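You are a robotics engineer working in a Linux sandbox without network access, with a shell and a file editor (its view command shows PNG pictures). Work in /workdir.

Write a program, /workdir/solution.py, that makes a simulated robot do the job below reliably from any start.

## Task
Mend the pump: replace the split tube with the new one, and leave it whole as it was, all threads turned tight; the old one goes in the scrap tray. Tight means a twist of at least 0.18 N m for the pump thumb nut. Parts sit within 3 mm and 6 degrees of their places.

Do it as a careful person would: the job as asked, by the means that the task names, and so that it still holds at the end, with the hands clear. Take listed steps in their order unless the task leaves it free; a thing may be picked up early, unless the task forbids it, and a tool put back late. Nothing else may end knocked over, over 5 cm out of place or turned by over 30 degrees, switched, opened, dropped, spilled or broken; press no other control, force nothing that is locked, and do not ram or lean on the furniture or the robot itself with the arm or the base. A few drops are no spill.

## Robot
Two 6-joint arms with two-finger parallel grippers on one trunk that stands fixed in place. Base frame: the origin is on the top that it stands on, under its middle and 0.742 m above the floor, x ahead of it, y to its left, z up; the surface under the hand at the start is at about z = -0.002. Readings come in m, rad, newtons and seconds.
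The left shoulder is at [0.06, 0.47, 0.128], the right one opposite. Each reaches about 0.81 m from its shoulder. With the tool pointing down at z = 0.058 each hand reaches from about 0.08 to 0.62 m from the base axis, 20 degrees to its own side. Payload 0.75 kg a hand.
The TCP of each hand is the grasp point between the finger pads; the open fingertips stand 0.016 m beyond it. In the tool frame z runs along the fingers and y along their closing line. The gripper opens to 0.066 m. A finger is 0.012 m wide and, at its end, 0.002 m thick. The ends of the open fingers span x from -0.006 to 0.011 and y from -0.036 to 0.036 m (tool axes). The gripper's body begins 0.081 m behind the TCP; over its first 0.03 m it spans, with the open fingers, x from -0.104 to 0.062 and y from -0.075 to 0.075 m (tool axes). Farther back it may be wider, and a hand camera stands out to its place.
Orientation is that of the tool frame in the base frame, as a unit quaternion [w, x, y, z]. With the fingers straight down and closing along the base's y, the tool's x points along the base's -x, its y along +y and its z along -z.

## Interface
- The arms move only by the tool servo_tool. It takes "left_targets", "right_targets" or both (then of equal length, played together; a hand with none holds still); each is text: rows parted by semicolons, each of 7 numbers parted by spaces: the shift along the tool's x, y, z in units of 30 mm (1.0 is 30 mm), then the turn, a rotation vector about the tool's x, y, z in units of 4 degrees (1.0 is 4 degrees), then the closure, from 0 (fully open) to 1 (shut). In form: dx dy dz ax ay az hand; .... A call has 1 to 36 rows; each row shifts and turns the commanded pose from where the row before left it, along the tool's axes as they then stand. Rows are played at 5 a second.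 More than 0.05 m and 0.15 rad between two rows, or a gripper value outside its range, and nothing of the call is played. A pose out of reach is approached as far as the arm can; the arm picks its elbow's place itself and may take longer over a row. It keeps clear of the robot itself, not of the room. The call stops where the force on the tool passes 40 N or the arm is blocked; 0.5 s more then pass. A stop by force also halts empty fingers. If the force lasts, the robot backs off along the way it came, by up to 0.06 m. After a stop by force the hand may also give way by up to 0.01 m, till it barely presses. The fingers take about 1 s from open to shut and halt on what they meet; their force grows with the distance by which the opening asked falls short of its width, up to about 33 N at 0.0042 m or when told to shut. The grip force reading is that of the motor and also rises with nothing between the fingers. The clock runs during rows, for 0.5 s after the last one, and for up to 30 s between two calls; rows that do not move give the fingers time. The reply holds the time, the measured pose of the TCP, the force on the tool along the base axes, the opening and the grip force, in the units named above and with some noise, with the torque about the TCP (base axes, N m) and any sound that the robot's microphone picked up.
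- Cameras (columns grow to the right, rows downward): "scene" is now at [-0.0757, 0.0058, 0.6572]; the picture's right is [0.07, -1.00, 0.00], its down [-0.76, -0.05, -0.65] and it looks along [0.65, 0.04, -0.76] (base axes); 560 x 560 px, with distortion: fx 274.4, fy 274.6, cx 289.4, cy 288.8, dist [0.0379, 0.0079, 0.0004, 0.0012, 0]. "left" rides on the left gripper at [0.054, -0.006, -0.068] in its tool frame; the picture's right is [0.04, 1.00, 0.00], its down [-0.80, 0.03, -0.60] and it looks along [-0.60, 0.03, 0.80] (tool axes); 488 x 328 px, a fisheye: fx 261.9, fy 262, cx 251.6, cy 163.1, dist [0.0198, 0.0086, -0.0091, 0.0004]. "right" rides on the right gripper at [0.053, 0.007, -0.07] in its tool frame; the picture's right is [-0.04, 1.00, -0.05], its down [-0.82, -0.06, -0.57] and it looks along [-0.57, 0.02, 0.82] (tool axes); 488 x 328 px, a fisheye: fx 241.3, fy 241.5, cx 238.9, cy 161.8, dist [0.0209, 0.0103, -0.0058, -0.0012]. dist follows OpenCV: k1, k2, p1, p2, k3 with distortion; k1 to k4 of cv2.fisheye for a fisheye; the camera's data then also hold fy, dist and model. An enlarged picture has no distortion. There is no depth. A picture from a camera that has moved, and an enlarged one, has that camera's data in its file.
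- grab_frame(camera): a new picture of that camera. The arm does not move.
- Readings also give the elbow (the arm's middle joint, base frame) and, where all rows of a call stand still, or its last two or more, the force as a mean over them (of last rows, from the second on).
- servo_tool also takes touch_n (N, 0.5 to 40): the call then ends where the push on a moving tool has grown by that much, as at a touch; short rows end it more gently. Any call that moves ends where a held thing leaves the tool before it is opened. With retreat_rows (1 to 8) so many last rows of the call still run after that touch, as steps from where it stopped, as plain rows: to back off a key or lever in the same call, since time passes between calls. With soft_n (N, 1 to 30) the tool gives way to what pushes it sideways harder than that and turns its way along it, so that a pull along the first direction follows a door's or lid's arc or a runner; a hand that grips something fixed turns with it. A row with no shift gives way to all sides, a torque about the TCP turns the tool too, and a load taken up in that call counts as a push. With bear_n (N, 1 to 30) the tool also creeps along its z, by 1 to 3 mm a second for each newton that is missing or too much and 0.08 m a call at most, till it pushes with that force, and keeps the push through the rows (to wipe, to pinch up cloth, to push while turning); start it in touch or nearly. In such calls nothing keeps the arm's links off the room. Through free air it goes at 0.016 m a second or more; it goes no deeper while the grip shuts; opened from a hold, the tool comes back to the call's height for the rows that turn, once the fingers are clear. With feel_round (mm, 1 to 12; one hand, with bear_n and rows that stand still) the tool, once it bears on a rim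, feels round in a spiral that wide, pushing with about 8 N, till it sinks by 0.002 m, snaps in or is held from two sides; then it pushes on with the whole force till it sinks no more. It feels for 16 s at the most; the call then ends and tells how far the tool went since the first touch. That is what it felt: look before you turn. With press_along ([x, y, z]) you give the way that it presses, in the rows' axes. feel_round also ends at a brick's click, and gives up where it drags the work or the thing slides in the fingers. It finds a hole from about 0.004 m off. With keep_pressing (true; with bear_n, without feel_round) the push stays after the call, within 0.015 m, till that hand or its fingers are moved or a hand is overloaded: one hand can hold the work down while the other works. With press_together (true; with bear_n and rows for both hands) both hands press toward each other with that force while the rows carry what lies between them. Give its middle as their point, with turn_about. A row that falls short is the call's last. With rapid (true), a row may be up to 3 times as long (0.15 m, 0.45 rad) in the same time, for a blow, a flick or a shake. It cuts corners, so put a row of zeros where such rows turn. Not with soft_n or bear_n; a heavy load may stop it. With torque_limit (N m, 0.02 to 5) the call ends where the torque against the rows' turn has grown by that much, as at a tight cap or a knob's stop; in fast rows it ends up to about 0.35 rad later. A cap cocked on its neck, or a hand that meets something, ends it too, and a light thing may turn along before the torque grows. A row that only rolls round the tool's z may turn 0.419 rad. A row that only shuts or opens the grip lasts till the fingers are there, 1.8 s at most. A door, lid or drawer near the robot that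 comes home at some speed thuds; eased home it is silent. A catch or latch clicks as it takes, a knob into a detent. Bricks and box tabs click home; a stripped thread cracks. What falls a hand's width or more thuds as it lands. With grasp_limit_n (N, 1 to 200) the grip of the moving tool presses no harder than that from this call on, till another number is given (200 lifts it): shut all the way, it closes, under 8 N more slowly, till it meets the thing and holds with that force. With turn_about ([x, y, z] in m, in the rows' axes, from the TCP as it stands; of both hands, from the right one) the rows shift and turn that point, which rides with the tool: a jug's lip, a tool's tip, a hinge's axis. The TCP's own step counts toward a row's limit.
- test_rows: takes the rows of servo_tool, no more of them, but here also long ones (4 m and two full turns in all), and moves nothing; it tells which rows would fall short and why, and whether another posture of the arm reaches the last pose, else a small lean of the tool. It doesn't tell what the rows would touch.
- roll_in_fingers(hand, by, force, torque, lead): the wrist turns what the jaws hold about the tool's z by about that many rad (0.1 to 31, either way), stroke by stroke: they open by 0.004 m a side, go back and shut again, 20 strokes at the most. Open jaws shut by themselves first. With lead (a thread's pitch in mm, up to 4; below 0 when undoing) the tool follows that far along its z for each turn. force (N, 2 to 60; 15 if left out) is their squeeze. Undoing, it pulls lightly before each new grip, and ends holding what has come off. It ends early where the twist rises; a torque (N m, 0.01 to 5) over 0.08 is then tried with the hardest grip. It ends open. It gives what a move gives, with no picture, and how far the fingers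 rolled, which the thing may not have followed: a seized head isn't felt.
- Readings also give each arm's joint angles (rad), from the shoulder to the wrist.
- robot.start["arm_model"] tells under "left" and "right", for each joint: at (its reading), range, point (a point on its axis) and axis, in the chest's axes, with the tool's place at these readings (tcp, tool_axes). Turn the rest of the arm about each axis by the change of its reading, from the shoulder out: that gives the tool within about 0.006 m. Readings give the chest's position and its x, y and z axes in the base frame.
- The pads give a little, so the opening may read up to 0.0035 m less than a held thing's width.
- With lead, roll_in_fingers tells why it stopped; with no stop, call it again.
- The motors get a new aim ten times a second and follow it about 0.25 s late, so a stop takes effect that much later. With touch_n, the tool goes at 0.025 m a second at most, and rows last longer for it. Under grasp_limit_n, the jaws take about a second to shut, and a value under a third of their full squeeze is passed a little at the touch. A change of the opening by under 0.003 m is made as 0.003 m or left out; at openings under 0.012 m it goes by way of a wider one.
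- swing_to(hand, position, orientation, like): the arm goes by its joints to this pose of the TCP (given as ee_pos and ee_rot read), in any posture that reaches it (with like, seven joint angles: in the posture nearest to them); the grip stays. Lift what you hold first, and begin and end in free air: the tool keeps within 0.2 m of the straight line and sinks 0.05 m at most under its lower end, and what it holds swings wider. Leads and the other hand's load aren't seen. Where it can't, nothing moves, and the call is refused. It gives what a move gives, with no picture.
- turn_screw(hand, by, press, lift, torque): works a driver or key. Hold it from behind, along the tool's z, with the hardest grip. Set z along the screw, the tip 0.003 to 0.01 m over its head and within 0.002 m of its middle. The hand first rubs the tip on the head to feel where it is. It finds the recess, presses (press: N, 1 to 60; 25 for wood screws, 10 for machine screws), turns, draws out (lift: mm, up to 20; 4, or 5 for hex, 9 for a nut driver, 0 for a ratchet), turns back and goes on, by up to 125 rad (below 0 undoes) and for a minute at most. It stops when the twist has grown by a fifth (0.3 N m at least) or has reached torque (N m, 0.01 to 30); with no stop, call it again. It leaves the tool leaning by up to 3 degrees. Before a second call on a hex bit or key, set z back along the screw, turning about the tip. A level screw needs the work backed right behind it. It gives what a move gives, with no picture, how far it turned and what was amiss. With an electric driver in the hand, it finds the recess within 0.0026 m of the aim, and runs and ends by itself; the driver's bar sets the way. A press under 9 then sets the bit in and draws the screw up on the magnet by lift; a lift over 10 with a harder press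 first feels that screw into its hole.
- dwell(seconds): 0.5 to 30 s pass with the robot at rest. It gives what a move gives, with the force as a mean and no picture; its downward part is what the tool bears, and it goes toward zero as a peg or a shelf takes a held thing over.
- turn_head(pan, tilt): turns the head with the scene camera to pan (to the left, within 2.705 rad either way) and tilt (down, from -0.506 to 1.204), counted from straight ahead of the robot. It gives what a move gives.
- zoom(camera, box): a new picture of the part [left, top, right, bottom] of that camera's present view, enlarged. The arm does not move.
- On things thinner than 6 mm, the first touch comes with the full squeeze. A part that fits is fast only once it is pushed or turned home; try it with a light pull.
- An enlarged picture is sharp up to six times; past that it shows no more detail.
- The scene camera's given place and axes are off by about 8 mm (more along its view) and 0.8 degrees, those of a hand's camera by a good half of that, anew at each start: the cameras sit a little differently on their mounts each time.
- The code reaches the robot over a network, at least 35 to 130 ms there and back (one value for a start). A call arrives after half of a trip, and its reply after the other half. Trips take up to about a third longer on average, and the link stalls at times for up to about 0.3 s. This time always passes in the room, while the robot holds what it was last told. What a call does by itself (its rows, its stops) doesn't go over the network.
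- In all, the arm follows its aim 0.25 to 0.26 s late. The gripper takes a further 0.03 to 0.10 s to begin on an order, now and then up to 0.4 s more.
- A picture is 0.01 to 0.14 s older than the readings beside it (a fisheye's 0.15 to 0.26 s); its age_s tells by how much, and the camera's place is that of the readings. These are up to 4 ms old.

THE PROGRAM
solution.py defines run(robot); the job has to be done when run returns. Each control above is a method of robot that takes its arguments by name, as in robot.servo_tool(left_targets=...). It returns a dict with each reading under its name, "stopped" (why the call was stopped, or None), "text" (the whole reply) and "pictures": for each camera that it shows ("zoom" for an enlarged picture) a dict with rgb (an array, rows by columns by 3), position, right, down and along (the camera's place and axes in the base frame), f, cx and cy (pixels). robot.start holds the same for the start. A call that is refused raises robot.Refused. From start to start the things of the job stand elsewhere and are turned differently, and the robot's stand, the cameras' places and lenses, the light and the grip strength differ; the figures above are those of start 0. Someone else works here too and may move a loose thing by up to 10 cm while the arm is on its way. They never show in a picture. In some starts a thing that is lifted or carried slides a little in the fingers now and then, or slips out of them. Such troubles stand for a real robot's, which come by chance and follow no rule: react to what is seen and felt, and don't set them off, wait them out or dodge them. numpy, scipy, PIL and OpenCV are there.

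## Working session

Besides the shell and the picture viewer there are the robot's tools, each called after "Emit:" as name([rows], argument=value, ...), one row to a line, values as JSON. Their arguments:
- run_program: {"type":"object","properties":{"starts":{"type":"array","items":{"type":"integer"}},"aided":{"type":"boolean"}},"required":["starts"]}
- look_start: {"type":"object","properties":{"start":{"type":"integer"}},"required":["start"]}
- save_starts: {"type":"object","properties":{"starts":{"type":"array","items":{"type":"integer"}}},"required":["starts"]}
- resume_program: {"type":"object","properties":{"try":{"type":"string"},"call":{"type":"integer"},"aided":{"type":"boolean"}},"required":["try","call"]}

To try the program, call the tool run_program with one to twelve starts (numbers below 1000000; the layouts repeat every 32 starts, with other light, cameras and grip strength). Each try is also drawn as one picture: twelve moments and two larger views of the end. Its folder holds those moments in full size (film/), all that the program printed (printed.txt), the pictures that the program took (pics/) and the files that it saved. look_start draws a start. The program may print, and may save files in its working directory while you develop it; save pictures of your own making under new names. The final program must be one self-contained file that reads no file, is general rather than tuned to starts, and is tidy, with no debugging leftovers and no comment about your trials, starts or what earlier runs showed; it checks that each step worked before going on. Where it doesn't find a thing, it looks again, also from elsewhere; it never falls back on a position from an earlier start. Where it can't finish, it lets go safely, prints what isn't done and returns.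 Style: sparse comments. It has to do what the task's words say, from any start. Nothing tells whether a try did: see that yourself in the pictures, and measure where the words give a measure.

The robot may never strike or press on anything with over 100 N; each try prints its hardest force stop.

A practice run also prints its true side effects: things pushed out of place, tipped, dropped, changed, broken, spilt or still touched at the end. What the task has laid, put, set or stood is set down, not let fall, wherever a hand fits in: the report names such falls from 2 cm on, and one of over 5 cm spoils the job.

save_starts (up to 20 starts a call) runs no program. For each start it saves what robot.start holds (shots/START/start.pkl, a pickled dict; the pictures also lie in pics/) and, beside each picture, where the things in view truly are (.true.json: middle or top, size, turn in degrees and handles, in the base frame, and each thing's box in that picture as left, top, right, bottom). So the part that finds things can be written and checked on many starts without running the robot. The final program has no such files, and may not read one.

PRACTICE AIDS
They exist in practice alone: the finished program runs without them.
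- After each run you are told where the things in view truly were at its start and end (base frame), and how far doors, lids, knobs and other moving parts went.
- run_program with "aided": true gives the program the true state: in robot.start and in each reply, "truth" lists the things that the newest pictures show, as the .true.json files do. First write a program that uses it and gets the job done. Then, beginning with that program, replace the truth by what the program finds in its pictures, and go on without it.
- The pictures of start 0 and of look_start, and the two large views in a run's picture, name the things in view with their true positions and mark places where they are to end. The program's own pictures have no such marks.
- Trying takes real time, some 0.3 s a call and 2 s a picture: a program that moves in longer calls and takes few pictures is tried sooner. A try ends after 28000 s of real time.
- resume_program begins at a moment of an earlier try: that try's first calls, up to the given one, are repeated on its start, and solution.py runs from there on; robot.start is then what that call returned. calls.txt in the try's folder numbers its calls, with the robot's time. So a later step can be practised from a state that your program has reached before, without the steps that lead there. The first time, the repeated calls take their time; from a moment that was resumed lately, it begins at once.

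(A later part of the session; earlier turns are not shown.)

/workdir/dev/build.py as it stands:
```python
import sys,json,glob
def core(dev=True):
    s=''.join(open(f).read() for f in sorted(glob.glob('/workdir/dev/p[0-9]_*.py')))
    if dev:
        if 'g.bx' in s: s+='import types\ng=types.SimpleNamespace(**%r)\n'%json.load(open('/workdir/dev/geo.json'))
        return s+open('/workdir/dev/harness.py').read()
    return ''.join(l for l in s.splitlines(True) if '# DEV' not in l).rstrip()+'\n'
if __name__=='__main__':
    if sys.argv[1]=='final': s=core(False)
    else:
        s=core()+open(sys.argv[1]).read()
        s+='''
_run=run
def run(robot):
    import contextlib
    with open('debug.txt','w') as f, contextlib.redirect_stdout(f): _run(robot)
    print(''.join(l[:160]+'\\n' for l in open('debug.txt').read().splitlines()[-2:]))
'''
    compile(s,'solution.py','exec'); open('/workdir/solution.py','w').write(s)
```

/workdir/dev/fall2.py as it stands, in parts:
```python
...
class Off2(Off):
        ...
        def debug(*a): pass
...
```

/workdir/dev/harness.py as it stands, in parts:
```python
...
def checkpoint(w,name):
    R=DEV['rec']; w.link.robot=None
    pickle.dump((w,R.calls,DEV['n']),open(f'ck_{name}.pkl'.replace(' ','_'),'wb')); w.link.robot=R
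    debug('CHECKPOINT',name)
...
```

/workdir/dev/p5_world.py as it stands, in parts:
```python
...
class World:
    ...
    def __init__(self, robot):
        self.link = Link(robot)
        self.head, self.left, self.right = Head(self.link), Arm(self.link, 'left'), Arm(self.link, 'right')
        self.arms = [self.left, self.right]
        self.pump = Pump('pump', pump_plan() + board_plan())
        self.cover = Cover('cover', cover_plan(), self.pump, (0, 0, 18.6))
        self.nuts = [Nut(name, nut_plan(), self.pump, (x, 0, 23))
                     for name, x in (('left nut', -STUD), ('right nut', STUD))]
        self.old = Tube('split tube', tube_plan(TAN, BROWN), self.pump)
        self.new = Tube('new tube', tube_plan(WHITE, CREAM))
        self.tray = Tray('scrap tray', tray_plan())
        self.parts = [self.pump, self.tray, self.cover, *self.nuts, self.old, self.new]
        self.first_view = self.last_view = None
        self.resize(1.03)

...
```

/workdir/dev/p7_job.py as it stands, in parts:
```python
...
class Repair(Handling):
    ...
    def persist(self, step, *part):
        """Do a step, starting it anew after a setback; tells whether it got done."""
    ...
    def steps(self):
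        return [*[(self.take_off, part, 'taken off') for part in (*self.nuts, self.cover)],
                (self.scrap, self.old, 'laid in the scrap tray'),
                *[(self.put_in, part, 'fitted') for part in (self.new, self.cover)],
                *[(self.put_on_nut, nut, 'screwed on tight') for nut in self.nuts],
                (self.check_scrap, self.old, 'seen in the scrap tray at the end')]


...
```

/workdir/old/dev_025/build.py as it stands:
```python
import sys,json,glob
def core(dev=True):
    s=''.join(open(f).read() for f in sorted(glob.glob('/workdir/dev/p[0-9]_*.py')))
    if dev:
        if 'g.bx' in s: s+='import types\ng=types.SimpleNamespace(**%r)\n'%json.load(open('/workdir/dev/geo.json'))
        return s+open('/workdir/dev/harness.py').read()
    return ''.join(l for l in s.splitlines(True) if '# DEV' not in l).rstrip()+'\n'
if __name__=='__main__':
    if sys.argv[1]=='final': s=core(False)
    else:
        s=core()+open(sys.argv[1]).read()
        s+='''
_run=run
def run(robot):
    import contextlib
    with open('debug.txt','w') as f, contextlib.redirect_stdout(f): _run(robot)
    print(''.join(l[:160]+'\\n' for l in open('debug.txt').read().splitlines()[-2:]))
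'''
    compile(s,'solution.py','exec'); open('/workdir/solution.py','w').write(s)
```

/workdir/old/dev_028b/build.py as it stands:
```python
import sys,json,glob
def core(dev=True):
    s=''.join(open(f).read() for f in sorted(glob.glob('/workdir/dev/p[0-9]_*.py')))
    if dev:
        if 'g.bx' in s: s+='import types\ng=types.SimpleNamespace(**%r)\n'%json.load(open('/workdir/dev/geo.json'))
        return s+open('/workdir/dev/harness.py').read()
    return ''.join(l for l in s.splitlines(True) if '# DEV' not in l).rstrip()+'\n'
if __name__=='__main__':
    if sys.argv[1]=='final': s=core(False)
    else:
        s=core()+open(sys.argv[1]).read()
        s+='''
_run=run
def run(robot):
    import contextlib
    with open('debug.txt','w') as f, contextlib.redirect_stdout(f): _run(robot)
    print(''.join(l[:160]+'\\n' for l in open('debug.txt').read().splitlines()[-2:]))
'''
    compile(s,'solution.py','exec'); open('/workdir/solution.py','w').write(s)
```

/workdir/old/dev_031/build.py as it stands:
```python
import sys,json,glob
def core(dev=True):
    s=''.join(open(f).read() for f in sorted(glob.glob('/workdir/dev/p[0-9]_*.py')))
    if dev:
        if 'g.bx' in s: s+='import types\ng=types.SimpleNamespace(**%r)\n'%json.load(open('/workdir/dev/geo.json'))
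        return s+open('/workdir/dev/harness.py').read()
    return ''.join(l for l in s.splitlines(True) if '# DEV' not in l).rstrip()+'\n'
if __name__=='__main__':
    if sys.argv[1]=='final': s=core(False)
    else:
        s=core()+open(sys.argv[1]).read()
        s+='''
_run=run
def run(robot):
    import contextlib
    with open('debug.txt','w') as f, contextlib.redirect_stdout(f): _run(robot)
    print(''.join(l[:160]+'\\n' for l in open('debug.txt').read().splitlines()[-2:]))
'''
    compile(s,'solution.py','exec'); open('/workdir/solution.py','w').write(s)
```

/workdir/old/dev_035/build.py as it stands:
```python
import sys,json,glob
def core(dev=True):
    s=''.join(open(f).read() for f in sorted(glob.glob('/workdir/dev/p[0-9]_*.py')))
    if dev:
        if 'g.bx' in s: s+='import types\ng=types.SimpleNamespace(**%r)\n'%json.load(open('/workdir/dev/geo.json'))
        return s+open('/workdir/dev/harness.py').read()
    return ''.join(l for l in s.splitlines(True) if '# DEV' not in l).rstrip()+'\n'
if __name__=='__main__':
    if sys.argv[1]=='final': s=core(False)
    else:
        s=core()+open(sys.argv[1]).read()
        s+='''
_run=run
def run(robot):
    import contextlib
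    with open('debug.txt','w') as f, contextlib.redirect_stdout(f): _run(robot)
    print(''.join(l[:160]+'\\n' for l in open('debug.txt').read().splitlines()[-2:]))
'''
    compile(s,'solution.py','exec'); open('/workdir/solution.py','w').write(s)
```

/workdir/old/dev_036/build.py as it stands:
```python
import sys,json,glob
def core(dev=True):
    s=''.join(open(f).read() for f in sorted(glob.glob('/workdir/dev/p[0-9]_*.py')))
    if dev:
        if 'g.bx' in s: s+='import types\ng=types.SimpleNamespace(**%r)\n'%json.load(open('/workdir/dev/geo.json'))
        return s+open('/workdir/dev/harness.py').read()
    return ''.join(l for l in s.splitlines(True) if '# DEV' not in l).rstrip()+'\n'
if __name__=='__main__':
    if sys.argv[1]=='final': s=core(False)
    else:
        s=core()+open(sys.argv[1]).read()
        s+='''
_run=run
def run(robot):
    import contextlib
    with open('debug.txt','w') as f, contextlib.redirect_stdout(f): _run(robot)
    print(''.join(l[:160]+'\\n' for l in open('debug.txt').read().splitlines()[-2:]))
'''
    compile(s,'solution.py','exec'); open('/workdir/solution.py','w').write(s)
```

View /tmp/m2.png

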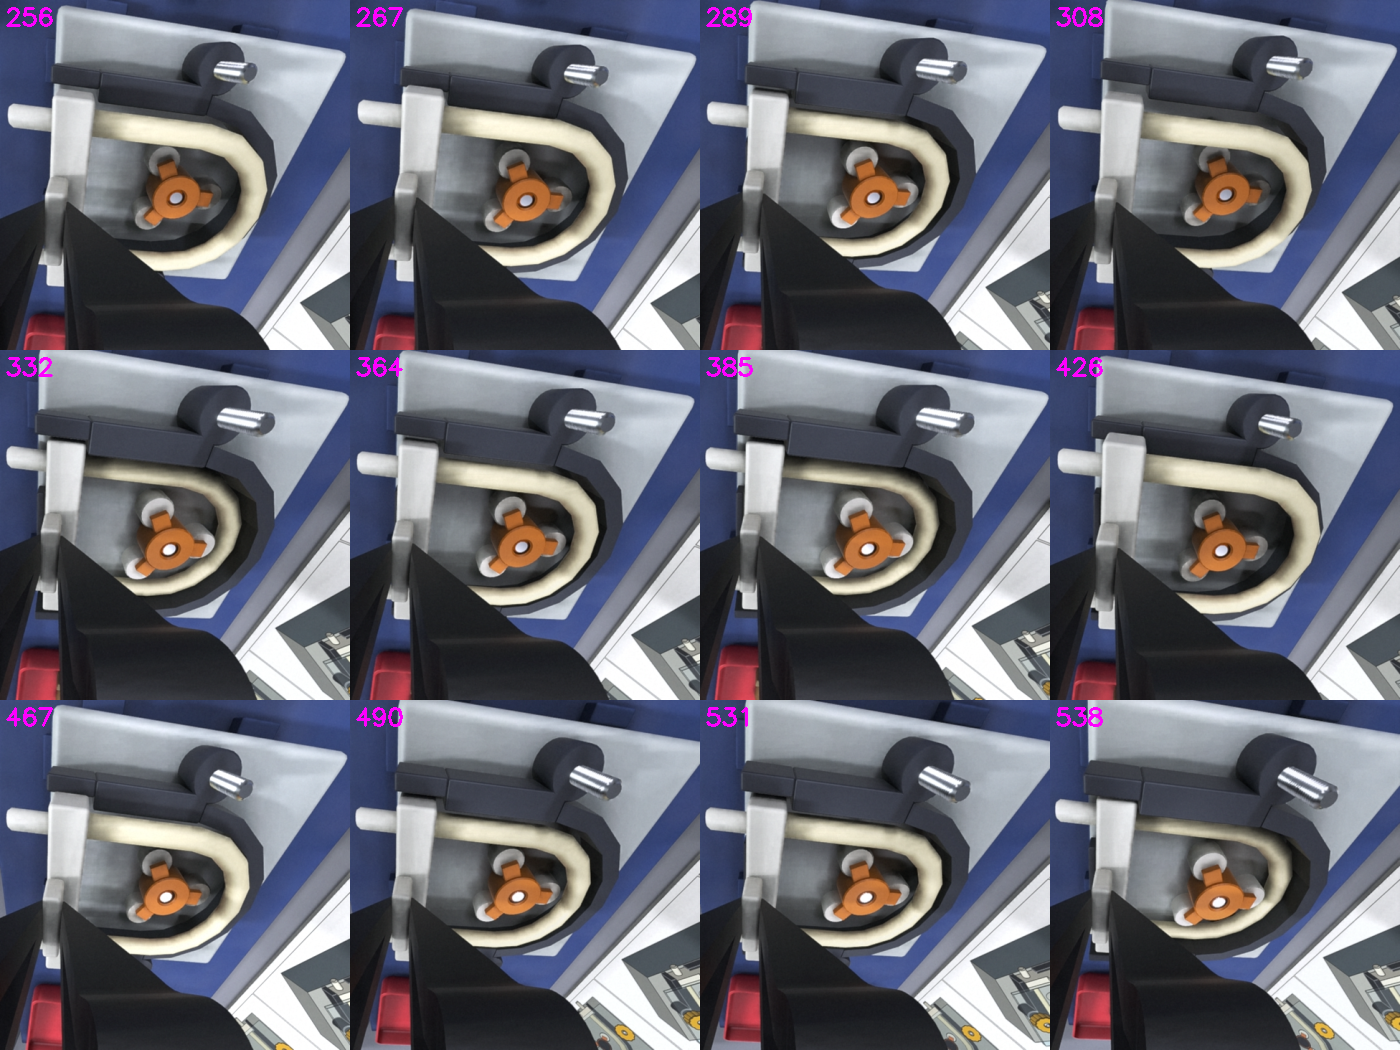

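```bash
cd /workdir && sed -n '/def over_seat/,$p' dev/p6_handling.py; sed -n '/^class Tube/,/^class Sight/p' solution.py; for f in /tmp/trial.py mk.sh mk2.py mk3.py rep.sh dev/t16.py dev/t15.py; do echo "=== $f"; cut -c1-220 $f | head -40; done; ls -lt dev/t*.py | head -8; ls old
```

```text
    def over_seat(self, part, height, offset):
        """The tool's pose that holds the part over its seat, and the point of the part that matters."""
        turn = np.round(yaw_of(self.from_seat(part)) / part.period) * part.period
        goal = self.pump.pose() @ part.seat @ pose(rz(turn), (*offset, height)) @ inv(part.local)
        return goal, apply(part.local, np.r_[part.grip[:2], 0] * part.mm)

    def align(self, part, height, offset):
        arm = part.holder
        allowed = spread(0.5, 2, 1.5, 15 if isinstance(part, Nut) else 0.35)
        for attempt in range(4):
            self.see(arm, part)
            goal, point = self.over_seat(part, height, offset)
            if not attempt:
                arm.go(shift(z=0.01) @ goal, shift(z=-2 * MM) @ goal, step=0.005, dither=True)
            elif arm.settle(goal, allowed, point):
                break

    def feel_in(self, part, offset):
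        """Lower the part, and where it catches work it toward its seat; tells whether it got home."""
        arm, mm = part.holder, part.mm
        for _ in range(5):
            if arm.lower(self.height(part) - (part.free - 4) * mm, 0.002, straight=False):
                arm.lower(self.height(part) + 0.005)
            self.see(arm, part)
            debug('inserted', part.name, untwist(self.from_seat(part)) / spread(1, 1, 1, 1))  # DEV
            height = self.height(part)
            if height < part.home * mm:
                return True
            inside = height < (part.free - 4) * mm
            goal, point = self.over_seat(part, height, np.array(part.lean_on) * mm if inside else offset)
            arm.bear(0.002)
            arm.wiggle(0.015, arm.trim(miss(goal @ shift(*point), arm.pose() @ shift(*point)), point, 0.7))
        return False

    def insert(self, part):
        arm, mm = part.holder, part.mm
        for attempt in range(6):
            offset = np.array(part.lead_in) * mm + 0.45 * MM * np.sqrt(attempt) * rz(2.4 * attempt)[:2, 0]
            self.align(part, (part.free + 3.5) * mm, offset)
            debug('aligned', part.name, untwist(self.from_seat(part)) / spread(1, 1, 1, 1))  # DEV
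            if self.feel_in(part, offset):
                return
            arm.bear(-0.013)
            arm.rise((part.free + 20) * mm - self.height(part))
        raise Trouble(f'the {part.name} does not go into its place')

    def install(self, part):
        turns = np.arange(12) * part.period if isinstance(part, Nut) else (0,)
        places = [self.pump.pose() @ part.seat @ pose(rz(turn)) for turn in turns]
        place = places[self.fetch(part, places, upright=isinstance(part, Nut))]
        self.travel(part.holder, shift(z=(part.free + 18) * part.mm) @ place @ inv(part.local))
        checkpoint(self, 'over_' + part.name)  # DEV
        self.insert(part)


class Tube(Piece):
    turns, lead_in, lean_on, good = (0, 180), (0, -1), (0, 2), 0.46
    tilts, perches = (0, 15, 30, 45), (-22, 5, 22)
    grip, width, free, home = (0, -52.7, 24.3), 6, 19.3, 1.8


class Head:
    def __init__(self, link):
        self.side, self.lens = 'scene', link.last['pictures']['scene']
        self.place, self.fix = camera_pose(self.lens), np.zeros(6)
        self.mount = np.eye(4)

    def pose(self):
        return nudged(self.place, self.fix)

    def camera(self):
        return self.pose()


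class Sight:
=== /tmp/trial.py
import base64,zlib
CKS={472: (b'eJyUvAeYHdd1JigrOGg9Xo93xp9nxvZiZ5NmLXEYJFH0yANaqUkr2JItjWVbokGySVCmALDRyAARCCI2Ygd0zt0v55xzqFfh5Zxfv9e5G4G0PBtmZv9TDUCkpPHu4Kvv4XW9W3Vv3XvP+f//3HPrzMcHD//mR8R/fZ/8Ys+hfS8d2NO7998P9P3yd7oP7HmjZ6B/4N+cHTg18Km
def trial(R):
    CK,FIRST=CKS[min(CKS,key=lambda t:abs(t-R.start['time_s']))]; un=lambda c:zlib.decompress(base64.b64decode(c))
    if FIRST<0:
        first=restore(un(CKS[-1][0])).first_view
    w=restore(un(CK)); w.tray.plan=tray_plan(); w.tray.resize(w.scale)
    if FIRST<0:
        FIRST=2; w.first_view,w.last_view=first,None; w.link.last=R.start; a=w.left; a.aim=a.joints(); a.closure=1.0; w.out=[a]; w.right.aim=w.right.joints()
        w.cover.put(a,pose(w.cover.pose()[:3,:3],a.pose()[:3,3]-[0,0,.024]))
    step,part,_=w.steps()[FIRST]; n=[0]
    def s2(p):
        n[0]+=1
        if n[0]==1: raise Trouble('resumed')
        step(p)
    tiles=World.tiles; World.tiles=lambda s,n:tiles(s,n)[:5]
    find=Handling.find
    def find2(s,p):
        find(s,p); debug('FOUND',p.name,p.askew,apply(p.pose(),p.middle)*1e3,'yaw %.0f tilt %.0f'%(yaw_of(p.pose())/DEG,tilt_of(p.pose())/DEG)); truth(TRUE[p.name])
    Handling.find=find2
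    ok=FIRST==0 or w.persist(s2,part)
    ok=w.persist(w.let_go) and ok; debug('ALL DONE' if ok else 'GAVE UP')
=== mk.sh
#!/bin/bash
# mk.sh run ck first last [trial] : build a resume program with the checkpoint embedded
python3 - "$@" <<'P'
import sys,base64,subprocess,re
run,ck,a,b=sys.argv[1:5]; t=sys.argv[5] if len(sys.argv)>5 else 'dev/t11.py'
data=open(f'/workdir/runs/{run}/ck_{ck}.pkl','rb').read()
open('/tmp/trial.py','w').write(f'import base64\nCK=base64.b64decode({base64.b64encode(data)!r})\nFIRST,LAST={a},{b}\n'+open(t).read())
subprocess.run(['python3','dev/build.py','/tmp/trial.py'])
print([l for l in open(f'/workdir/runs/{run}/debug.txt') if l.replace(' ','_').strip().endswith('CHECKPOINT_'+ck)])
P
=== mk2.py
# mk2.py run:ck:first ... : one resume program for several checkpoints
import sys,base64,subprocess,re,zlib
D={}
for a in sys.argv[1:]:
    run,ck,k=a.split(':'); l=[l for l in open(f'/workdir/runs/{run}/debug.txt') if l.strip().endswith('CHECKPOINT '+ck)][0]
    D[int(re.match(r'\[\d+ (\d+)s',l).group(1))]=(base64.b64encode(zlib.compress(open(f'/workdir/runs/{run}/ck_{ck}.pkl','rb').read())),int(k))
t=open('/workdir/dev/t14.py').read().replace("def trial(R):\n","def trial(R):\n    CK,FIRST=CKS[min(CKS,key=lambda t:abs(t-R.start['time_s']))]; CK=zlib.decompress(base64.b64decode(CK)); LAST=FIRST+1\n")
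open('/tmp/trial.py','w').write(f'import base64,zlib\nCKS={D!r}\n'+t)
subprocess.run(['python3','dev/build.py','/tmp/trial.py']); print(list(D))
=== mk3.py
import sys,base64,subprocess,re,zlib
D={}
for a in sys.argv[1:]:
    run,ck,k,*t=a.split(':'); l=[l for l in open(f'/workdir/runs/{run}/debug.txt') if l.strip().endswith('CHECKPOINT '+ck)][0]
    D[int(t[0] if t else re.match(r'\[\d+ (\d+)s',l).group(1))]=(base64.b64encode(zlib.compress(open(f'/workdir/runs/{run}/ck_{ck}.pkl','rb').read())),int(k))
open('/tmp/trial.py','w').write(f'import base64,zlib\nCKS={D!r}\n'+open('/workdir/dev/t16.py').read())
subprocess.run(['python3','dev/build.py','/tmp/trial.py']); print(list(D))
=== rep.sh
#!/bin/bash
cd /workdir; R=$(cd runs; ls -d $1*)
grep Setback runs/$1*/debug.txt | sed 's/runs\///; s/debug.txt:Setback://; s/; the commanded.*//' | cut -c1-130; python3 mv.py $R | grep -v '\[\]$'; python3 sl.py $R
for r in $R; do echo -n "${r#*start}: $(awk '/STEP/{if(s)printf "%d/%d ",a,i; s=($0~/put_/); a=0;i=0} /aligned/{a++} /inserted/{i++} END{printf "%d/%d",a,i}' runs/$r/debug.txt); "; done; echo
=== dev/t16.py
def trial(R):
    CK,FIRST=CKS[min(CKS,key=lambda t:abs(t-R.start['time_s']))]; un=lambda c:zlib.decompress(base64.b64decode(c))
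    if FIRST<0:
        first=restore(un(CKS[-1][0])).first_view
    w=restore(un(CK)); w.tray.plan=tray_plan(); w.tray.resize(w.scale)
    if FIRST<0:
        FIRST=2; w.first_view,w.last_view=first,None; w.link.last=R.start; a=w.left; a.aim=a.joints(); a.closure=1.0; w.out=[a]; w.right.aim=w.right.joints()
        w.cover.put(a,pose(w.cover.pose()[:3,:3],a.pose()[:3,3]-[0,0,.024]))
    step,part,_=w.steps()[FIRST]; n=[0]
    def s2(p):
        n[0]+=1
        if n[0]==1: raise Trouble('resumed')
        step(p)
    tiles=World.tiles; World.tiles=lambda s,n:tiles(s,n)[:5]
    find=Handling.find
    def find2(s,p):
        find(s,p); debug('FOUND',p.name,p.askew,apply(p.pose(),p.middle)*1e3,'yaw %.0f tilt %.0f'%(yaw_of(p.pose())/DEG,tilt_of(p.pose())/DEG)); truth(TRUE[p.name])
    Handling.find=find2
    ok=FIRST==0 or w.persist(s2,part)
    ok=w.persist(w.let_go) and ok; debug('ALL DONE' if ok else 'GAVE UP')
=== dev/t15.py
# drops in motion, over and over, with pictures for offline tests
import random
class Over(BaseException): pass
def trial(R):
    rng=random.Random(int(R.start['left_ee_pos'][0]*1e4+R.start['left_wrist_force'][0]*10)+SEED)
    w=Repair(R); S=dict(left=None,part=None,on=False,fails=0); servo=R.__getattr__('servo_tool')
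    def servo2(**k):
        p=S['part']; arm=p and p.holder; key=f"{getattr(arm,'side','')}_targets"
        if S['on'] and S['left'] is not None and key in k:
            rows=k[key].split(';')
            if len(rows)>S['left']:
                n,S['left'],S['on']=S['left'],None,False; c='%.4f'%(1-(arm.gap()+0.012)/FULL_GAP)
                k[key]=';'.join(rows[:n]+[r.rsplit(' ',1)[0]+' '+c for r in rows[n:n+2]]+['0 0 0 0 0 0 '+c]*2)
                r=dict(servo(**k),stopped='DROPPED'); w.link.last=r; debug('DROP',p.name,'at',(inv(w.pump.pose())@p.pose())[:3,3]*1e3); S['fresh']=True; return r
            S['left']-=len(rows)
        return servo(**k)
    R.servo_tool=servo2
    find,stock,tiles=Handling.find,Repair.take_stock,World.tiles
    def find2(s,p):
        try: find(s,p)
        except Trouble: debug('NOT FOUND',p.name); raise Over
        debug('FOUND',p.name,p.askew,apply(p.pose(),p.middle)*1e3,'yaw %.0f tilt %.0f'%(yaw_of(p.pose())/DEG,tilt_of(p.pose())/DEG)); truth(TRUE[p.name])
    def stock2(s,p):
        if S.pop('fresh',0):
            S['fails']=0; n=len(R.log); ck='drop%d'%R.calls; checkpoint(s,ck); s.overview(); truth(TRUE[p.name]); tr=R.fresh.get(TRUE[p.name]); c=p.pose()[:3,3]*[1,1,0]
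            for d in ((-1,-1),(-1,1),(1,-1),(1,1)): s.zoom(s.head,np.array([c+[d[0]*a,d[1]*b,0.02] for a in(-.02,.2) for b in(-.02,.2)]),0)
            pickle.dump((ck,p.name,[r['pictures']['zoom'] for _,_,r in R.log[n:]],tr),open(f'case_{ck}.pkl','wb'))
        else:
            S['fails']+=1
            if S['fails']>2: raise Over
        stock(s,p)
    def shuttle(p):
        over=w.pump.pose()@p.seat
        if S['left'] is not None:
            turns=np.arange(12)*p.period if isinstance(p,Nut) else (0,)
            places=[over@pose(rz(t)) for t in turns]; place=places[w.fetch(p,places,upright=isinstance(p,Nut))]; arm=p.holder; back=arm.pose()
            high=shift(z=(p.free+(18 if p is w.cover or isinstance(p,Nut) else 30))*p.mm)@place@inv(p.local)
            if w.at_pump(p) or rng.random()<.5:
                w.travel(arm,high)
                if p is w.old: goal=shift(*(w.tray.pose()-w.pump.pose())[:2,3]*.8)@high
-rw-r--r-- 1 agent agent 1053 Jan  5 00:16 dev/t16.py
-rw-r--r-- 1 agent agent 3377 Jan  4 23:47 dev/t15.py
-rw-r--r-- 1 agent agent  792 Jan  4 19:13 dev/t14.py
-rw-r--r-- 1 agent agent 1930 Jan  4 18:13 dev/t13.py
-rw-r--r-- 1 agent agent  275 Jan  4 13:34 dev/t11.py
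-rw-r--r-- 1 agent agent  302 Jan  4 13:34 dev/t10.py
-rw-r--r-- 1 agent agent 1122 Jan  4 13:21 dev/t12.py
-rw-r--r-- 1 agent agent 1488 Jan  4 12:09 dev/t9.py
dev_019
dev_024
dev_025
dev_028b
dev_031
dev_035
dev_036
dev_046
final_036.py
final_046.py
p1_math.py
p2_vision.py
p3_shapes.py
p4_arm.py
p5_world.py
plot.py
```

```bash
cd /workdir && tail -32 runs/035_start*/solution.py 2>/dev/null | head -0; d=$(ls -d runs/035_* | head -1); tail -n 32 $d/solution.py | cut -c1-200; ls $d
```

```text
def refresh(w):
    for a in w.arms: a.chain.lengths=norm(np.diff(a.chain.point[[1,2,4]],axis=0))
    for p in w.parts: p.__dict__.setdefault('askew',False)
    w.pump.plan=pump_plan()+board_plan()
    for n in w.nuts: n.plan=nut_plan()
    for p in (w.pump,*w.nuts): p.resize(w.scale)
    return w
def restore(path):
    w,calls,DEV['n']=pickle.loads(path); [p.__dict__.setdefault("askew",False) for p in w.parts]; R=DEV['rec']; R.calls=calls; w.link.robot=R
    return refresh(w)
def run(robot):
    import sys,types
    m=sys.modules.setdefault(World.__module__,types.ModuleType(World.__module__))
    for k,v in list(globals().items()):
        if isinstance(v,type) and not hasattr(m,k): setattr(m,k,v)
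    R=DEV['rec']=Rec(robot); t=time.time()
    try: trial(R)
    except Exception: traceback.print_exc(file=sys.stdout)
    finally:
        pickle.dump(R.log,open('log.pkl','wb'))
        debug('real time %.0f cpu %.0f'%(time.time()-t,time.process_time()))
def trial(R):
    w=Repair(R); ok=w.persist(w.survey); compare(w); checkpoint(w,'s0')
    for k,(step,part,_) in enumerate(w.steps()):
        if ok: debug('STEP',step.__name__,part.name); ok=w.persist(step,part); checkpoint(w,f's{k+1}')
    w.persist(w.let_go); debug('ALL DONE' if ok else 'GAVE UP')

_run=run
def run(robot):
    import contextlib
    with open('debug.txt','w') as f, contextlib.redirect_stdout(f): _run(robot)
    print(''.join(l[:160]+'\n' for l in open('debug.txt').read().splitlines()[-2:]))
calls.txt
ck_on_left_nut.pkl
ck_on_right_nut.pkl
ck_over_cover.pkl
ck_over_left_nut.pkl
ck_over_new_tube.pkl
ck_over_right_nut.pkl
ck_s0.pkl
ck_s1.pkl
ck_s2.pkl
ck_s3.pkl
ck_s4.pkl
ck_s5.pkl
ck_s6.pkl
ck_s7.pkl
ck_s8.pkl
debug.txt
film
film.png
fits
log.pkl
pics
printed.txt
solution.py
```

```bash
cd /workdir && for r in $(ls runs | grep -E '^0(2[4-9]|3[0-7])'); do f=runs/$r/debug.txt; [ -f $f ] && a=$(grep -c 'aligned new tube' $f) && i=$(grep -c 'inserted new tube' $f) && echo -n "$r:$a/$i "; done; echo; for r in runs/035_*; do echo $r; grep -E '(aligned|inserted) new tube' $r/debug.txt | sed 's/new tube//' | head -9; done | cut -c1-90
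```

```text
024_start34:1/4 024_start37:2/7 024_start38:1/1 024_start39:1/5 024_start41:1/1 024_start42:2/10 024_start43:2/6 024_start44:1/3 024_start46:1/1 024_start47:2/9 025_start64:1/2 025_start65:1/4 025_start66:1/5 025_start67:1/4 025_start68:1/5 025_start69:1/1 025_start71:1/2 025_start74:1/5 025_start77:2/10 025_start78:1/2 025_start79:1/2 028_start100:1/3 028_start104:1/1 028_start97:1/1 029_start128:1/2 029_start129:1/1 029_start130:1/1 029_start131:1/5 029_start133:1/3 029_start134:1/5 029_start136:2/6 029_start137:1/5 029_start140:1/1 029_start141:1/1 029_start142:1/5 029_start143:2/7 031_start162:1/1 031_start163:1/5 031_start169:1/2 031_start170:1/3 031_start173:4/20 035_start192:1/3 035_start193:1/1 035_start194:1/2 035_start195:1/4 035_start196:1/2 035_start198:2/8 035_start199:2/6 035_start200:1/3 035_start202:1/4 035_start203:1/1 035_start205:1/1 035_start207:1/4 
runs/035_start192
[311 520s] aligned  [-0.2 -1.4 22.9 -0.5  0.1  0. ]
[326 531s] inserted  [ 0.7 -1.2  9.2 -0.7  0.9 -0.1]
[331 539s] inserted  [ 0.9 -1.   9.3 -0.4  0.5 -0.2]
[337 547s] inserted  [ 0.3  0.7  0.3 -0.   0.4 -0.2]
runs/035_start193
[275 456s] aligned  [-0.3 -1.3 22.  -0.4 -0.2  0.1]
[287 465s] inserted  [ 0.2 -0.6  0.1 -0.1  0.3  0.2]
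runs/035_start194
[245 395s] aligned  [-0.1 -0.9 23.5 -0.3 -0.2  0.2]
[255 402s] inserted  [ 0.9 -1.  19.3 -0.4  0.2  0.2]
[268 416s] inserted  [ 0.7  0.   0.4 -0.2  0.5 -0.2]
runs/035_start195
[266 450s] aligned  [ 0.1 -1.3 22.1 -0.3 -0.1 -0.1]
[273 455s] inserted  [ 1.7 -0.8 18.9 -0.3 -0.3 -0. ]
[283 466s] inserted  [ 0.8 -0.9  9.5 -0.3  0.2 -0.1]
[288 474s] inserted  [ 0.9 -0.8  9.5 -0.2 -0.1 -0.2]
[296 484s] inserted  [ 0.7 -0.2  0.6  0.4 -0.   0. ]
runs/035_start196
[322 519s] aligned  [-0.4 -0.7 22.5  0.3 -0.   0.1]
[326 522s] inserted  [-0.6 -0.8 21.9  0.2  0.1  0.1]
[339 536s] inserted  [ 0.7 -0.1  0.8  0.   0.7 -0.3]
runs/035_start198
[274 452s] aligned  [ 0.  -0.9 22.1 -0.3 -0.1  0.1]
[280 457s] inserted  [-0.9  0.2 18.7 -0.1  0.6  0. ]
[286 465s] inserted  [-1.8  0.5 17.9 -0.   1.5 -0. ]
[294 474s] inserted  [ 0.5 -1.6  9.8 -0.5  1.9  0.1]
[299 482s] inserted  [ 0.7 -1.3  9.8 -0.4  1.5 -0.2]
[304 489s] inserted  [ 0.7 -1.2 10.  -0.1  1.  -0.2]
[320 514s] aligned  [ 0.1 -1.1 22.9  0.5  0.1 -0.2]
[324 516s] inserted  [-1.1 -0.5 21.5  0.7  0.4 -0.3]
[332 526s] inserted  [-1.9  0.7 19.2  0.8  0.9 -0.3]
runs/035_start199
[282 459s] aligned  [-0.  -1.2 22.5 -0.3  0.1  0.1]
[289 464s] inserted  [ 1.  -0.4 19.7 -0.2  0.2  0.1]
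[295 473s] inserted  [ 2.6 -1.8 19.4 -0.3  0.  -0.1]
[302 482s] inserted  [ 0.9 -2.8  9.9 -0.3  0.6 -0.1]
[307 489s] inserted  [ 1.1 -1.9  9.9 -0.1 -0.  -0.3]
[312 497s] inserted  [ 0.9 -1.4 10.6  0.5 -0.2 -0. ]
[327 520s] aligned  [-0.5 -0.9 23.3  0.2  0.6  0.1]
[341 530s] inserted  [ 0.9 -0.1  0.9  0.6  0.6 -0.2]
runs/035_start200
[266 441s] aligned  [ 0.1 -1.1 24.5  0.6  0.5 -0. ]
[283 454s] inserted  [-0.9 -1.3  9.8 -0.  -0.2  0.2]
[288 462s] inserted  [-0.8 -0.9 10.3  0.4 -0.1  0.1]
[296 472s] inserted  [-0.4  0.8  1.1  1.   0.1 -0. ]
runs/035_start202
[266 458s] aligned  [-0.1 -1.3 23.3  0.3  0.3 -0. ]
[274 464s] inserted  [ 0.5 -0.2 21.9  0.5  0.2 -0. ]
[282 474s] inserted  [ 0.6 -0.6 16.1  0.3  0.5  0.1]
[289 484s] inserted  [ 0.4 -0.8  9.6  0.2  0.3 -0.2]
[296 494s] inserted  [ 0.8  0.7  0.7  0.6  0.1 -0.2]
runs/035_start203
[251 406s] aligned  [-0.5 -1.6 21.7 -0.1  0.1  0.1]
[269 420s] inserted  [ 0.7 -0.1  0.2  0.   0.2 -0. ]
runs/035_start205
[300 516s] aligned  [-0.2 -1.  22.5 -0.6 -0.3 -0.1]
[318 530s] inserted  [ 0.9  0.4  0.1  0.  -0.  -0.2]
runs/035_start207
[266 428s] aligned  [ 0.4 -1.  24.4  0.1 -0.3 -0. ]
[276 435s] inserted  [ 1.3 -1.5 18.9 -0.  -0.1  0. ]
[283 444s] inserted  [ 0.9 -1.7 19.   0.1 -0.   0. ]
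[292 454s] inserted  [ 0.5 -2.  10.3  0.4  0.7  0.1]
[299 464s] inserted  [ 0.8 -0.   0.9  0.9  0.1 -0. ]
```

```bash
cd /workdir && cat > dev/t17.py <<'E'
def trial(R):
    w=Repair(R); ok=w.persist(w.survey); debug('scale',w.scale)
    for k,(step,part,_) in enumerate(w.steps()[:5]):
        if ok: debug('STEP',step.__name__,part.name); ok=w.persist(step,part); checkpoint(w,f's{k+1}')
    w.persist(w.let_go); debug('ALL DONE' if ok else 'GAVE UP')
E
python3 dev/build.py dev/t17.py; cat shots/0/pics/*scene*.true.json | head -c 1500
```

```text
{"time_s": 0.0, "things": [{"name": "pump rotor", "centre": [0.316, 0.021, 0.068], "size": [0.045, 0.041, 0.017], "yaw": -77.0, "tilt": 0, "foot_top_z": [0.06, 0.077], "box": [285, 323, 303, 332]}, {"name": "new tube", "centre": [0.318, 0.197, 0.024], "size": [0.08, 0.108, 0.033], "yaw": -75.0, "tilt": 0, "foot_top_z": [0.007, 0.041], "box": [213, 314, 245, 349]}, {"name": "pump cover", "centre": [0.312, 0.02, 0.088], "size": [0.126, 0.094, 0.02], "yaw": -77.0, "tilt": 0, "foot_top_z": [0.079, 0.098], "box": [267, 305, 323, 341]}, {"name": "pump thumb nut", "centre": [0.3, 0.071, 0.09], "size": [0.026, 0.026, 0.014], "yaw": -77.0, "tilt": 0, "foot_top_z": [0.083, 0.097], "box": [268, 316, 278, 328]}, {"name": "pump thumb nut", "centre": [0.324, -0.03, 0.091], "size": [0.026, 0.026, 0.014], "yaw": 3.0, "tilt": 0, "foot_top_z": [0.084, 0.098], "box": [309, 311, 319, 322]}, {"name": "split tube", "centre": [0.296, 0.017, 0.075], "size": [0.08, 0.108, 0.033], "yaw": -77.0, "tilt": 0, "foot_top_z": [0.058, 0.092], "box": [280, 314, 314, 352]}, {"name": "scrap tray", "top": [0.396, -0.193, 0.013], "size": [0.144, 0.154], "yaw": 95.0}, {"name": "detergent pump", "centre": [0.312, 0.021, 0.053], "size": [0.13, 0.121, 0.089], "yaw": -77.0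, "tilt": 0, "foot_top_z": [0.009, 0.098], "box": [266, 305, 323, 360]}, {"name": "scrap tray", "centre": [0.396, -0.193, 0.021], "size": [0.15, 0.16, 0.025], "yaw": 95.0, "tilt": 0, "foot_top_z": [0.009, 0.034], "box": [340, 290, 406, 341]}, {"name":
```

Emit:
run_program(starts=[1021,1040,1029,173,198,42], aided=true)

```text
start 1021: the program ran to its end; ended at 523 s after 345 calls; force stops 0; side effects: none; picture: runs/047_start1021/film.png
truly, at the start (base frame, m): pump rotor middle [0.201, -0.043, 0.069], turned -77.0 degrees; new tube middle [0.214, 0.155, 0.024], turned -14.0 degrees; pump cover middle [0.197, -0.044, 0.089], turned -77.0 degrees; pump thumb nut middle [0.185, 0.006, 0.091], turned -154.0 degrees; pump thumb nut middle [0.209, -0.095, 0.091], turned 6.0 degrees; split tube middle [0.181, -0.048, 0.075], turned -77.0 degrees; scrap tray top [0.248, -0.289, 0.013], turned 98.0 degrees; detergent pump leaflet middle [0.493, -0.1, 0.131], turned -76.0 degrees; scrap tray middle [0.248, -0.289, 0.022], turned 98.0 degrees; detergent pump middle [0.197, -0.044, 0.054], turned -77.0 degrees; detergent pump board middle [0.215, -0.04, 0.009], turned -77.0 degrees
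truly, at the end (base frame, m): pump rotor middle [0.202, -0.044, 0.069], turned -77.0 degrees; new tube middle [0.181, -0.049, 0.075], turned -77.0 degrees; pump cover middle [0.055, -0.179, 0.008], turned -76.0 degrees; pump thumb nut middle [0.114, 0.145, 0.016], turned -17.0 degrees; pump thumb nut middle [0.22, -0.165, 0.016], turned -136.0 degrees; split tube middle [0.25, -0.287, 0.028], turned -172.0 degrees; scrap tray top [0.248, -0.289, 0.013], turned 98.0 degrees; scrap tray middle [0.248, -0.289, 0.022], turned 98.0 degrees; detergent pump leaflet middle [0.493, -0.1, 0.131], turned -76.0 degrees; detergent pump middle [0.197, -0.045, 0.054], turned -77.0 degrees; detergent pump board middle [0.215, -0.04, 0.009], turned -77.0 degrees
[345 523s] ALL DONE
[345 523s] real time 781 cpu 32

start 1040: the program ran to its end; ended at 655 s after 447 calls; force stops 0; side effects: none; picture: runs/047_start1040/film.png
truly, at the start (base frame, m): pump rotor middle [0.177, -0.004, 0.071], turned -80.0 degrees; new tube middle [0.197, 0.193, 0.025], turned 57.0 degrees; pump cover middle [0.172, -0.005, 0.091], turned -80.0 degrees; pump thumb nut middle [0.163, 0.047, 0.093], turned -80.0 degrees; pump thumb nut middle [0.181, -0.058, 0.093], turned -80.0 degrees; split tube middle [0.156, -0.008, 0.078], turned -80.0 degrees; scrap tray top [0.226, -0.266, 0.014], turned 102.0 degrees; detergent pump leaflet middle [0.46, -0.04, 0.131], turned -78.0 degrees; detergent pump middle [0.172, -0.005, 0.056], turned -80.0 degrees; detergent pump board middle [0.191, -0.002, 0.01], turned -80.0 degrees; scrap tray middle [0.226, -0.266, 0.023], turned 102.0 degrees
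truly, at the end (base frame, m): pump rotor middle [0.177, -0.004, 0.071], turned -81.0 degrees; new tube middle [0.156, -0.008, 0.078], turned -80.0 degrees; pump cover middle [0.014, -0.179, 0.009], turned -80.0 degrees; pump thumb nut middle [0.137, 0.113, 0.017], turned 85.0 degrees; pump thumb nut middle [0.198, -0.118, 0.017], turned 71.0 degrees; split tube middle [0.222, -0.264, 0.029], turned -168.0 degrees; scrap tray top [0.228, -0.265, 0.014], turned 102.0 degrees; scrap tray middle [0.228, -0.265, 0.023], turned 102.0 degrees; detergent pump leaflet middle [0.46, -0.04, 0.131], turned -78.0 degrees; detergent pump middle [0.173, -0.005, 0.056], turned -80.0 degrees; detergent pump board middle [0.191, -0.002, 0.01], turned -80.0 degrees
[447 655s] ALL DONE
[447 655s] real time 1010 cpu 38

start 1029: the program ran to its end; ended at 509 s after 316 calls; force stops 0; side effects: none; picture: runs/047_start1029/film.png
truly, at the start (base frame, m): pump rotor middle [0.329, -0.031, 0.064], turned -81.0 degrees; new tube middle [0.28, 0.175, 0.019], turned 22.0 degrees; pump cover middle [0.325, -0.032, 0.084], turned -81.0 degrees; pump thumb nut middle [0.316, 0.02, 0.086], turned 43.0 degrees; pump thumb nut middle [0.334, -0.083, 0.087], turned 62.0 degrees; split tube middle [0.308, -0.034, 0.071], turned -81.0 degrees; scrap tray top [0.378, -0.26, 0.008], turned -163.0 degrees; detergent pump middle [0.325, -0.031, 0.049], turned -81.0 degrees; scrap tray middle [0.378, -0.26, 0.017], turned -163.0 degrees; detergent pump board middle [0.343, -0.028, 0.004], turned -81.0 degrees; detergent pump leaflet middle [0.59, 0.075, 0.126], turned -80.0 degrees
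truly, at the end (base frame, m): pump rotor middle [0.329, -0.031, 0.064], turned -80.0 degrees; new tube middle [0.308, -0.036, 0.071], turned -81.0 degrees; pump cover middle [0.173, -0.106, 0.003], turned -79.0 degrees; pump thumb nut middle [0.365, 0.088, 0.011], turned 70.0 degrees; pump thumb nut middle [0.307, -0.148, 0.011], turned -140.0 degrees; split tube middle [0.382, -0.258, 0.023], turned -162.0 degrees; scrap tray top [0.379, -0.26, 0.008], turned -163.0 degrees; scrap tray middle [0.379, -0.26, 0.017], turned -163.0 degrees; detergent pump middle [0.325, -0.032, 0.049], turned -80.0 degrees; detergent pump board middle [0.344, -0.028, 0.004], turned -81.0 degrees; detergent pump leaflet middle [0.59, 0.075, 0.126], turned -80.0 degrees
[316 509s] ALL DONE
[316 509s] real time 728 cpu 33

start 173: the program ran to its end; ended at 552 s after 342 calls; force stops 0; side effects: none; picture: runs/047_start173/film.png
truly, at the start (base frame, m): pump rotor middle [0.327, 0.041, 0.069], turned -87.0 degrees; new tube middle [0.416, 0.202, 0.021], turned 2.0 degrees; pump cover middle [0.322, 0.041, 0.09], turned -87.0 degrees; pump thumb nut middle [0.319, 0.096, 0.092], turned -87.0 degrees; pump thumb nut middle [0.325, -0.015, 0.092], turned -87.0 degrees; split tube middle [0.304, 0.04, 0.076], turned -87.0 degrees; scrap tray top [0.324, -0.222, 0.01], turned 88.0 degrees; detergent pump middle [0.322, 0.041, 0.053], turned -87.0 degrees; scrap tray middle [0.324, -0.222, 0.018], turned 88.0 degrees; detergent pump board middle [0.342, 0.042, 0.006], turned -87.0 degrees; detergent pump leaflet middle [0.606, 0.022, 0.126], turned -83.0 degrees
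truly, at the end (base frame, m): pump rotor middle [0.327, 0.04, 0.069], turned -87.0 degrees; new tube middle [0.304, 0.038, 0.076], turned -87.0 degrees; pump cover middle [0.142, 0.114, 0.004], turned -87.0 degrees; pump thumb nut middle [0.304, 0.16, 0.013], turned -26.0 degrees; pump thumb nut middle [0.287, -0.088, 0.013], turned -72.0 degrees; split tube middle [0.326, -0.215, 0.025], turned -92.0 degrees; scrap tray top [0.324, -0.222, 0.01], turned 88.0 degrees; scrap tray middle [0.324, -0.222, 0.018], turned 88.0 degrees; detergent pump middle [0.322, 0.04, 0.053], turned -87.0 degrees; detergent pump board middle [0.342, 0.042, 0.006], turned -87.0 degrees
[342 552s] ALL DONE
[342 552s] real time 764 cpu 35

start 198: the program ran to its end; ended at 488 s after 299 calls; force stops 0; side effects: none; picture: runs/047_start198/film.png
truly, at the start (base frame, m): pump rotor middle [0.222, -0.003, 0.07], turned -85.0 degrees; new tube middle [0.201, 0.223, 0.025], turned -61.0 degrees; pump cover middle [0.217, -0.003, 0.09], turned -85.0 degrees; pump thumb nut middle [0.213, 0.049, 0.092], turned -85.0 degrees; pump thumb nut middle [0.222, -0.056, 0.092], turned -85.0 degrees; split tube middle [0.201, -0.005, 0.077], turned -85.0 degrees; scrap tray top [0.248, -0.248, 0.013], turned 95.0 degrees; scrap tray middle [0.248, -0.248, 0.022], turned 95.0 degrees; detergent pump middle [0.218, -0.003, 0.055], turned -85.0 degrees; detergent pump leaflet middle [0.512, -0.057, 0.131], turned -86.0 degrees; detergent pump board middle [0.237, -0.002, 0.009], turned -85.0 degrees
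truly, at the end (base frame, m): pump rotor middle [0.222, -0.004, 0.07], turned -85.0 degrees; new tube middle [0.201, -0.006, 0.077], turned -85.0 degrees; pump cover middle [0.062, -0.178, 0.008], turned -84.0 degrees; pump thumb nut middle [0.197, 0.116, 0.017], turned -10.0 degrees; pump thumb nut middle [0.21, -0.118, 0.017], turned 21.0 degrees; split tube middle [0.253, -0.244, 0.029], turned -85.0 degrees; scrap tray top [0.249, -0.248, 0.013], turned 95.0 degrees; scrap tray middle [0.249, -0.248, 0.022], turned 95.0 degrees; detergent pump middle [0.217, -0.004, 0.055], turned -85.0 degrees; detergent pump leaflet middle [0.512, -0.057, 0.131], turned -86.0 degrees; detergent pump board middle [0.237, -0.002, 0.009], turned -85.0 degrees
[299 488s] ALL DONE
[299 488s] real time 680 cpu 34

start 42: the program ran to its end; ended at 484 s after 303 calls; force stops 0; side effects: none; picture: runs/047_start42/film.png
truly, at the start (base frame, m): pump rotor middle [0.296, -0.089, 0.066], turned -99.0 degrees; new tube middle [0.359, 0.061, 0.022], turned 164.0 degrees; pump cover middle [0.292, -0.088, 0.086], turned -99.0 degrees; pump thumb nut middle [0.301, -0.037, 0.088], turned -99.0 degrees; pump thumb nut middle [0.284, -0.14, 0.088], turned -99.0 degrees; split tube middle [0.276, -0.086, 0.073], turned -99.0 degrees; scrap tray top [0.268, -0.317, 0.011], turned 75.0 degrees; detergent pump middle [0.292, -0.088, 0.051], turned -99.0 degrees; scrap tray middle [0.268, -0.317, 0.019], turned 75.0 degrees; detergent pump board middle [0.31, -0.091, 0.007], turned -99.0 degrees; detergent pump leaflet middle [0.581, -0.057, 0.128], turned -100.0 degrees
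truly, at the end (base frame, m): pump rotor middle [0.296, -0.09, 0.066], turned -99.0 degrees; new tube middle [0.275, -0.087, 0.073], turned -99.0 degrees; pump cover middle [0.119, -0.145, 0.005], turned -99.0 degrees; pump thumb nut middle [0.249, 0.037, 0.014], turned 22.0 degrees; pump thumb nut middle [0.314, -0.201, 0.014], turned 37.0 degrees; split tube middle [0.276, -0.314, 0.026], turned -105.0 degrees; scrap tray top [0.268, -0.317, 0.011], turned 75.0 degrees; scrap tray middle [0.268, -0.317, 0.019], turned 75.0 degrees; detergent pump middle [0.292, -0.089, 0.051], turned -99.0 degrees; detergent pump board middle [0.311, -0.091, 0.007], turned -99.0 degrees; detergent pump leaflet middle [0.581, -0.057, 0.128], turned -100.0 degrees
[303 484s] ALL DONE
[303 484s] real time 674 cpu 33
```

```bash
cd /workdir && for r in runs/047_*; do echo $r $(grep scale $r/debug.txt) $(grep 'over_new' $r/debug.txt); grep -E '(aligned|inserted) new tube|Setback' $r/debug.txt | sed 's/new tube//' | head -30; done | cut -c1-120
```

```text
runs/047_start1021 [31 42s] scale 0.991 [232 372s] CHECKPOINT over_new tube
[250 399s] aligned  [ 0.1 -0.9 22.5  0.  -0.1  0.1]
[262 408s] inserted  [ 0.5 -0.9 16.3  0.1  0.7  0.1]
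[269 418s] inserted  [ 0.6 -2.3  9.9  0.1  0.9 -0.1]
[274 425s] inserted  [ 1.  -1.9 10.2  0.7  0.1 -0.4]
[279 433s] inserted  [ 1.  -1.6 10.4  0.9 -0.1 -0.3]
[284 441s] inserted  [ 0.6 -0.8 10.8  1.3 -0.2  0.2]
[302 470s] aligned  [-0.2 -0.9 23.3  0.5 -0.3 -0.2]
[312 477s] inserted  [-0.9 -1.3 19.3  0.7  0.4 -0.2]
[319 486s] inserted  [-1.   0.4 18.8  0.9  1.1 -0.1]
[326 496s] inserted  [ 0.7 -1.4 10.2  0.5  0.7  0. ]
[331 504s] inserted  [ 0.8 -0.8 10.6  1.   0.3 -0.1]
[338 513s] inserted  [ 0.9  0.5  1.6  1.5 -0.1 -0.2]
runs/047_start1029 [32 43s] scale 1.001 [279 467s] CHECKPOINT over_new tube
[287 477s] aligned  [ 0.5 -1.3 21.3 -0.3 -0.1 -0.2]
[301 488s] inserted  [ 0.7 -1.1  9.4 -0.5  0.1 -0.1]
[309 498s] inserted  [ 0.7 -0.1  1.   0.5 -0.5 -1.5]
runs/047_start1040 [31 42s] scale 1.013 [279 433s] CHECKPOINT over_new tube
Setback: the right arm stopped: stopped in row 1 (right hand): the held thing left the tool; the commanded pose is now t
[291 450s] aligned  [ 0.1 -1.3 23.  -0.  -0.4  0.1]
[298 454s] inserted  [-0.8 -1.9 21.2 -0.1 -0.2  0.1]
[311 468s] inserted  [ 0.9 -4.6  9.4  0.4 -0.4 -0.2]
[316 476s] inserted  [ 1.1 -4.2  9.6  0.7 -0.4 -0.5]
[321 484s] inserted  [ 1.1 -3.3  9.9  1.1 -0.5 -0.5]
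[326 491s] inserted  [ 0.8 -2.9 11.3  1.6 -0.6 -0.1]
[345 522s] aligned  [-1.  -1.  25.2  1.4 -0.5  0.3]
[362 534s] inserted  [ 0.8 -2.2 10.8  1.1 -0.4  0.1]
[367 542s] inserted  [ 0.9 -2.1 11.2  1.7 -0.3 -0.2]
[372 549s] inserted  [ 0.9 -1.9  9.9  0.2 -0.2 -0.1]
[377 557s] inserted  [ 1.1 -1.6 10.2  0.5 -0.1 -0.4]
[382 565s] inserted  [ 0.9 -1.  10.7  1.  -0.1 -0.2]
[406 604s] aligned  [ 0.2 -1.3 22.5  1.3 -1.3  0. ]
[412 608s] inserted  [ 0.9 -1.8 18.9  1.4 -1.6  0. ]
[421 619s] inserted  [ 0.9 -1.2 11.5  1.1 -2.1 -0.2]
[427 627s] inserted  [ 0.9 -1.   9.8 -0.3 -0.6  0. ]
[432 635s] inserted  [ 1.  -0.9  9.7 -0.1 -0.4 -0.1]
[440 645s] inserted  [ 0.3  0.7  1.   0.7  0.  -0. ]
runs/047_start173 [31 42s] scale 1.055 [300 505s] CHECKPOINT over_new tube
[313 523s] aligned  [ 0.1 -1.4 23.2 -1.   0.6 -0.1]
[328 534s] inserted  [ 0.6 -0.9  9.4 -1.   1.  -0.2]
[335 543s] inserted  [ 0.8 -0.5  0.3 -0.1  0.1 -0.3]
runs/047_start198 [31 41s] scale 1.015 [271 457s] CHECKPOINT over_new tube
[276 462s] aligned  [-0.4 -1.2 22.  -0.4  0.2  0.2]
[282 466s] inserted  [-1.  -2.  17.9 -0.5  1.2  0.1]
[292 478s] inserted  [ 0.5  0.1  0.5 -0.4  1.1  0. ]
runs/047_start42 [31 42s] scale 0.994 [260 438s] CHECKPOINT over_new tube
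[271 452s] aligned  [-0.  -1.3 23.9 -0.2 -0.7  0.3]
[283 461s] inserted  [ 0.5 -0.5 16.6 -0.2 -0.1  0.2]
[296 474s] inserted  [ 0.8 -0.2  0.3 -0.2 -0.1 -0.2]
```

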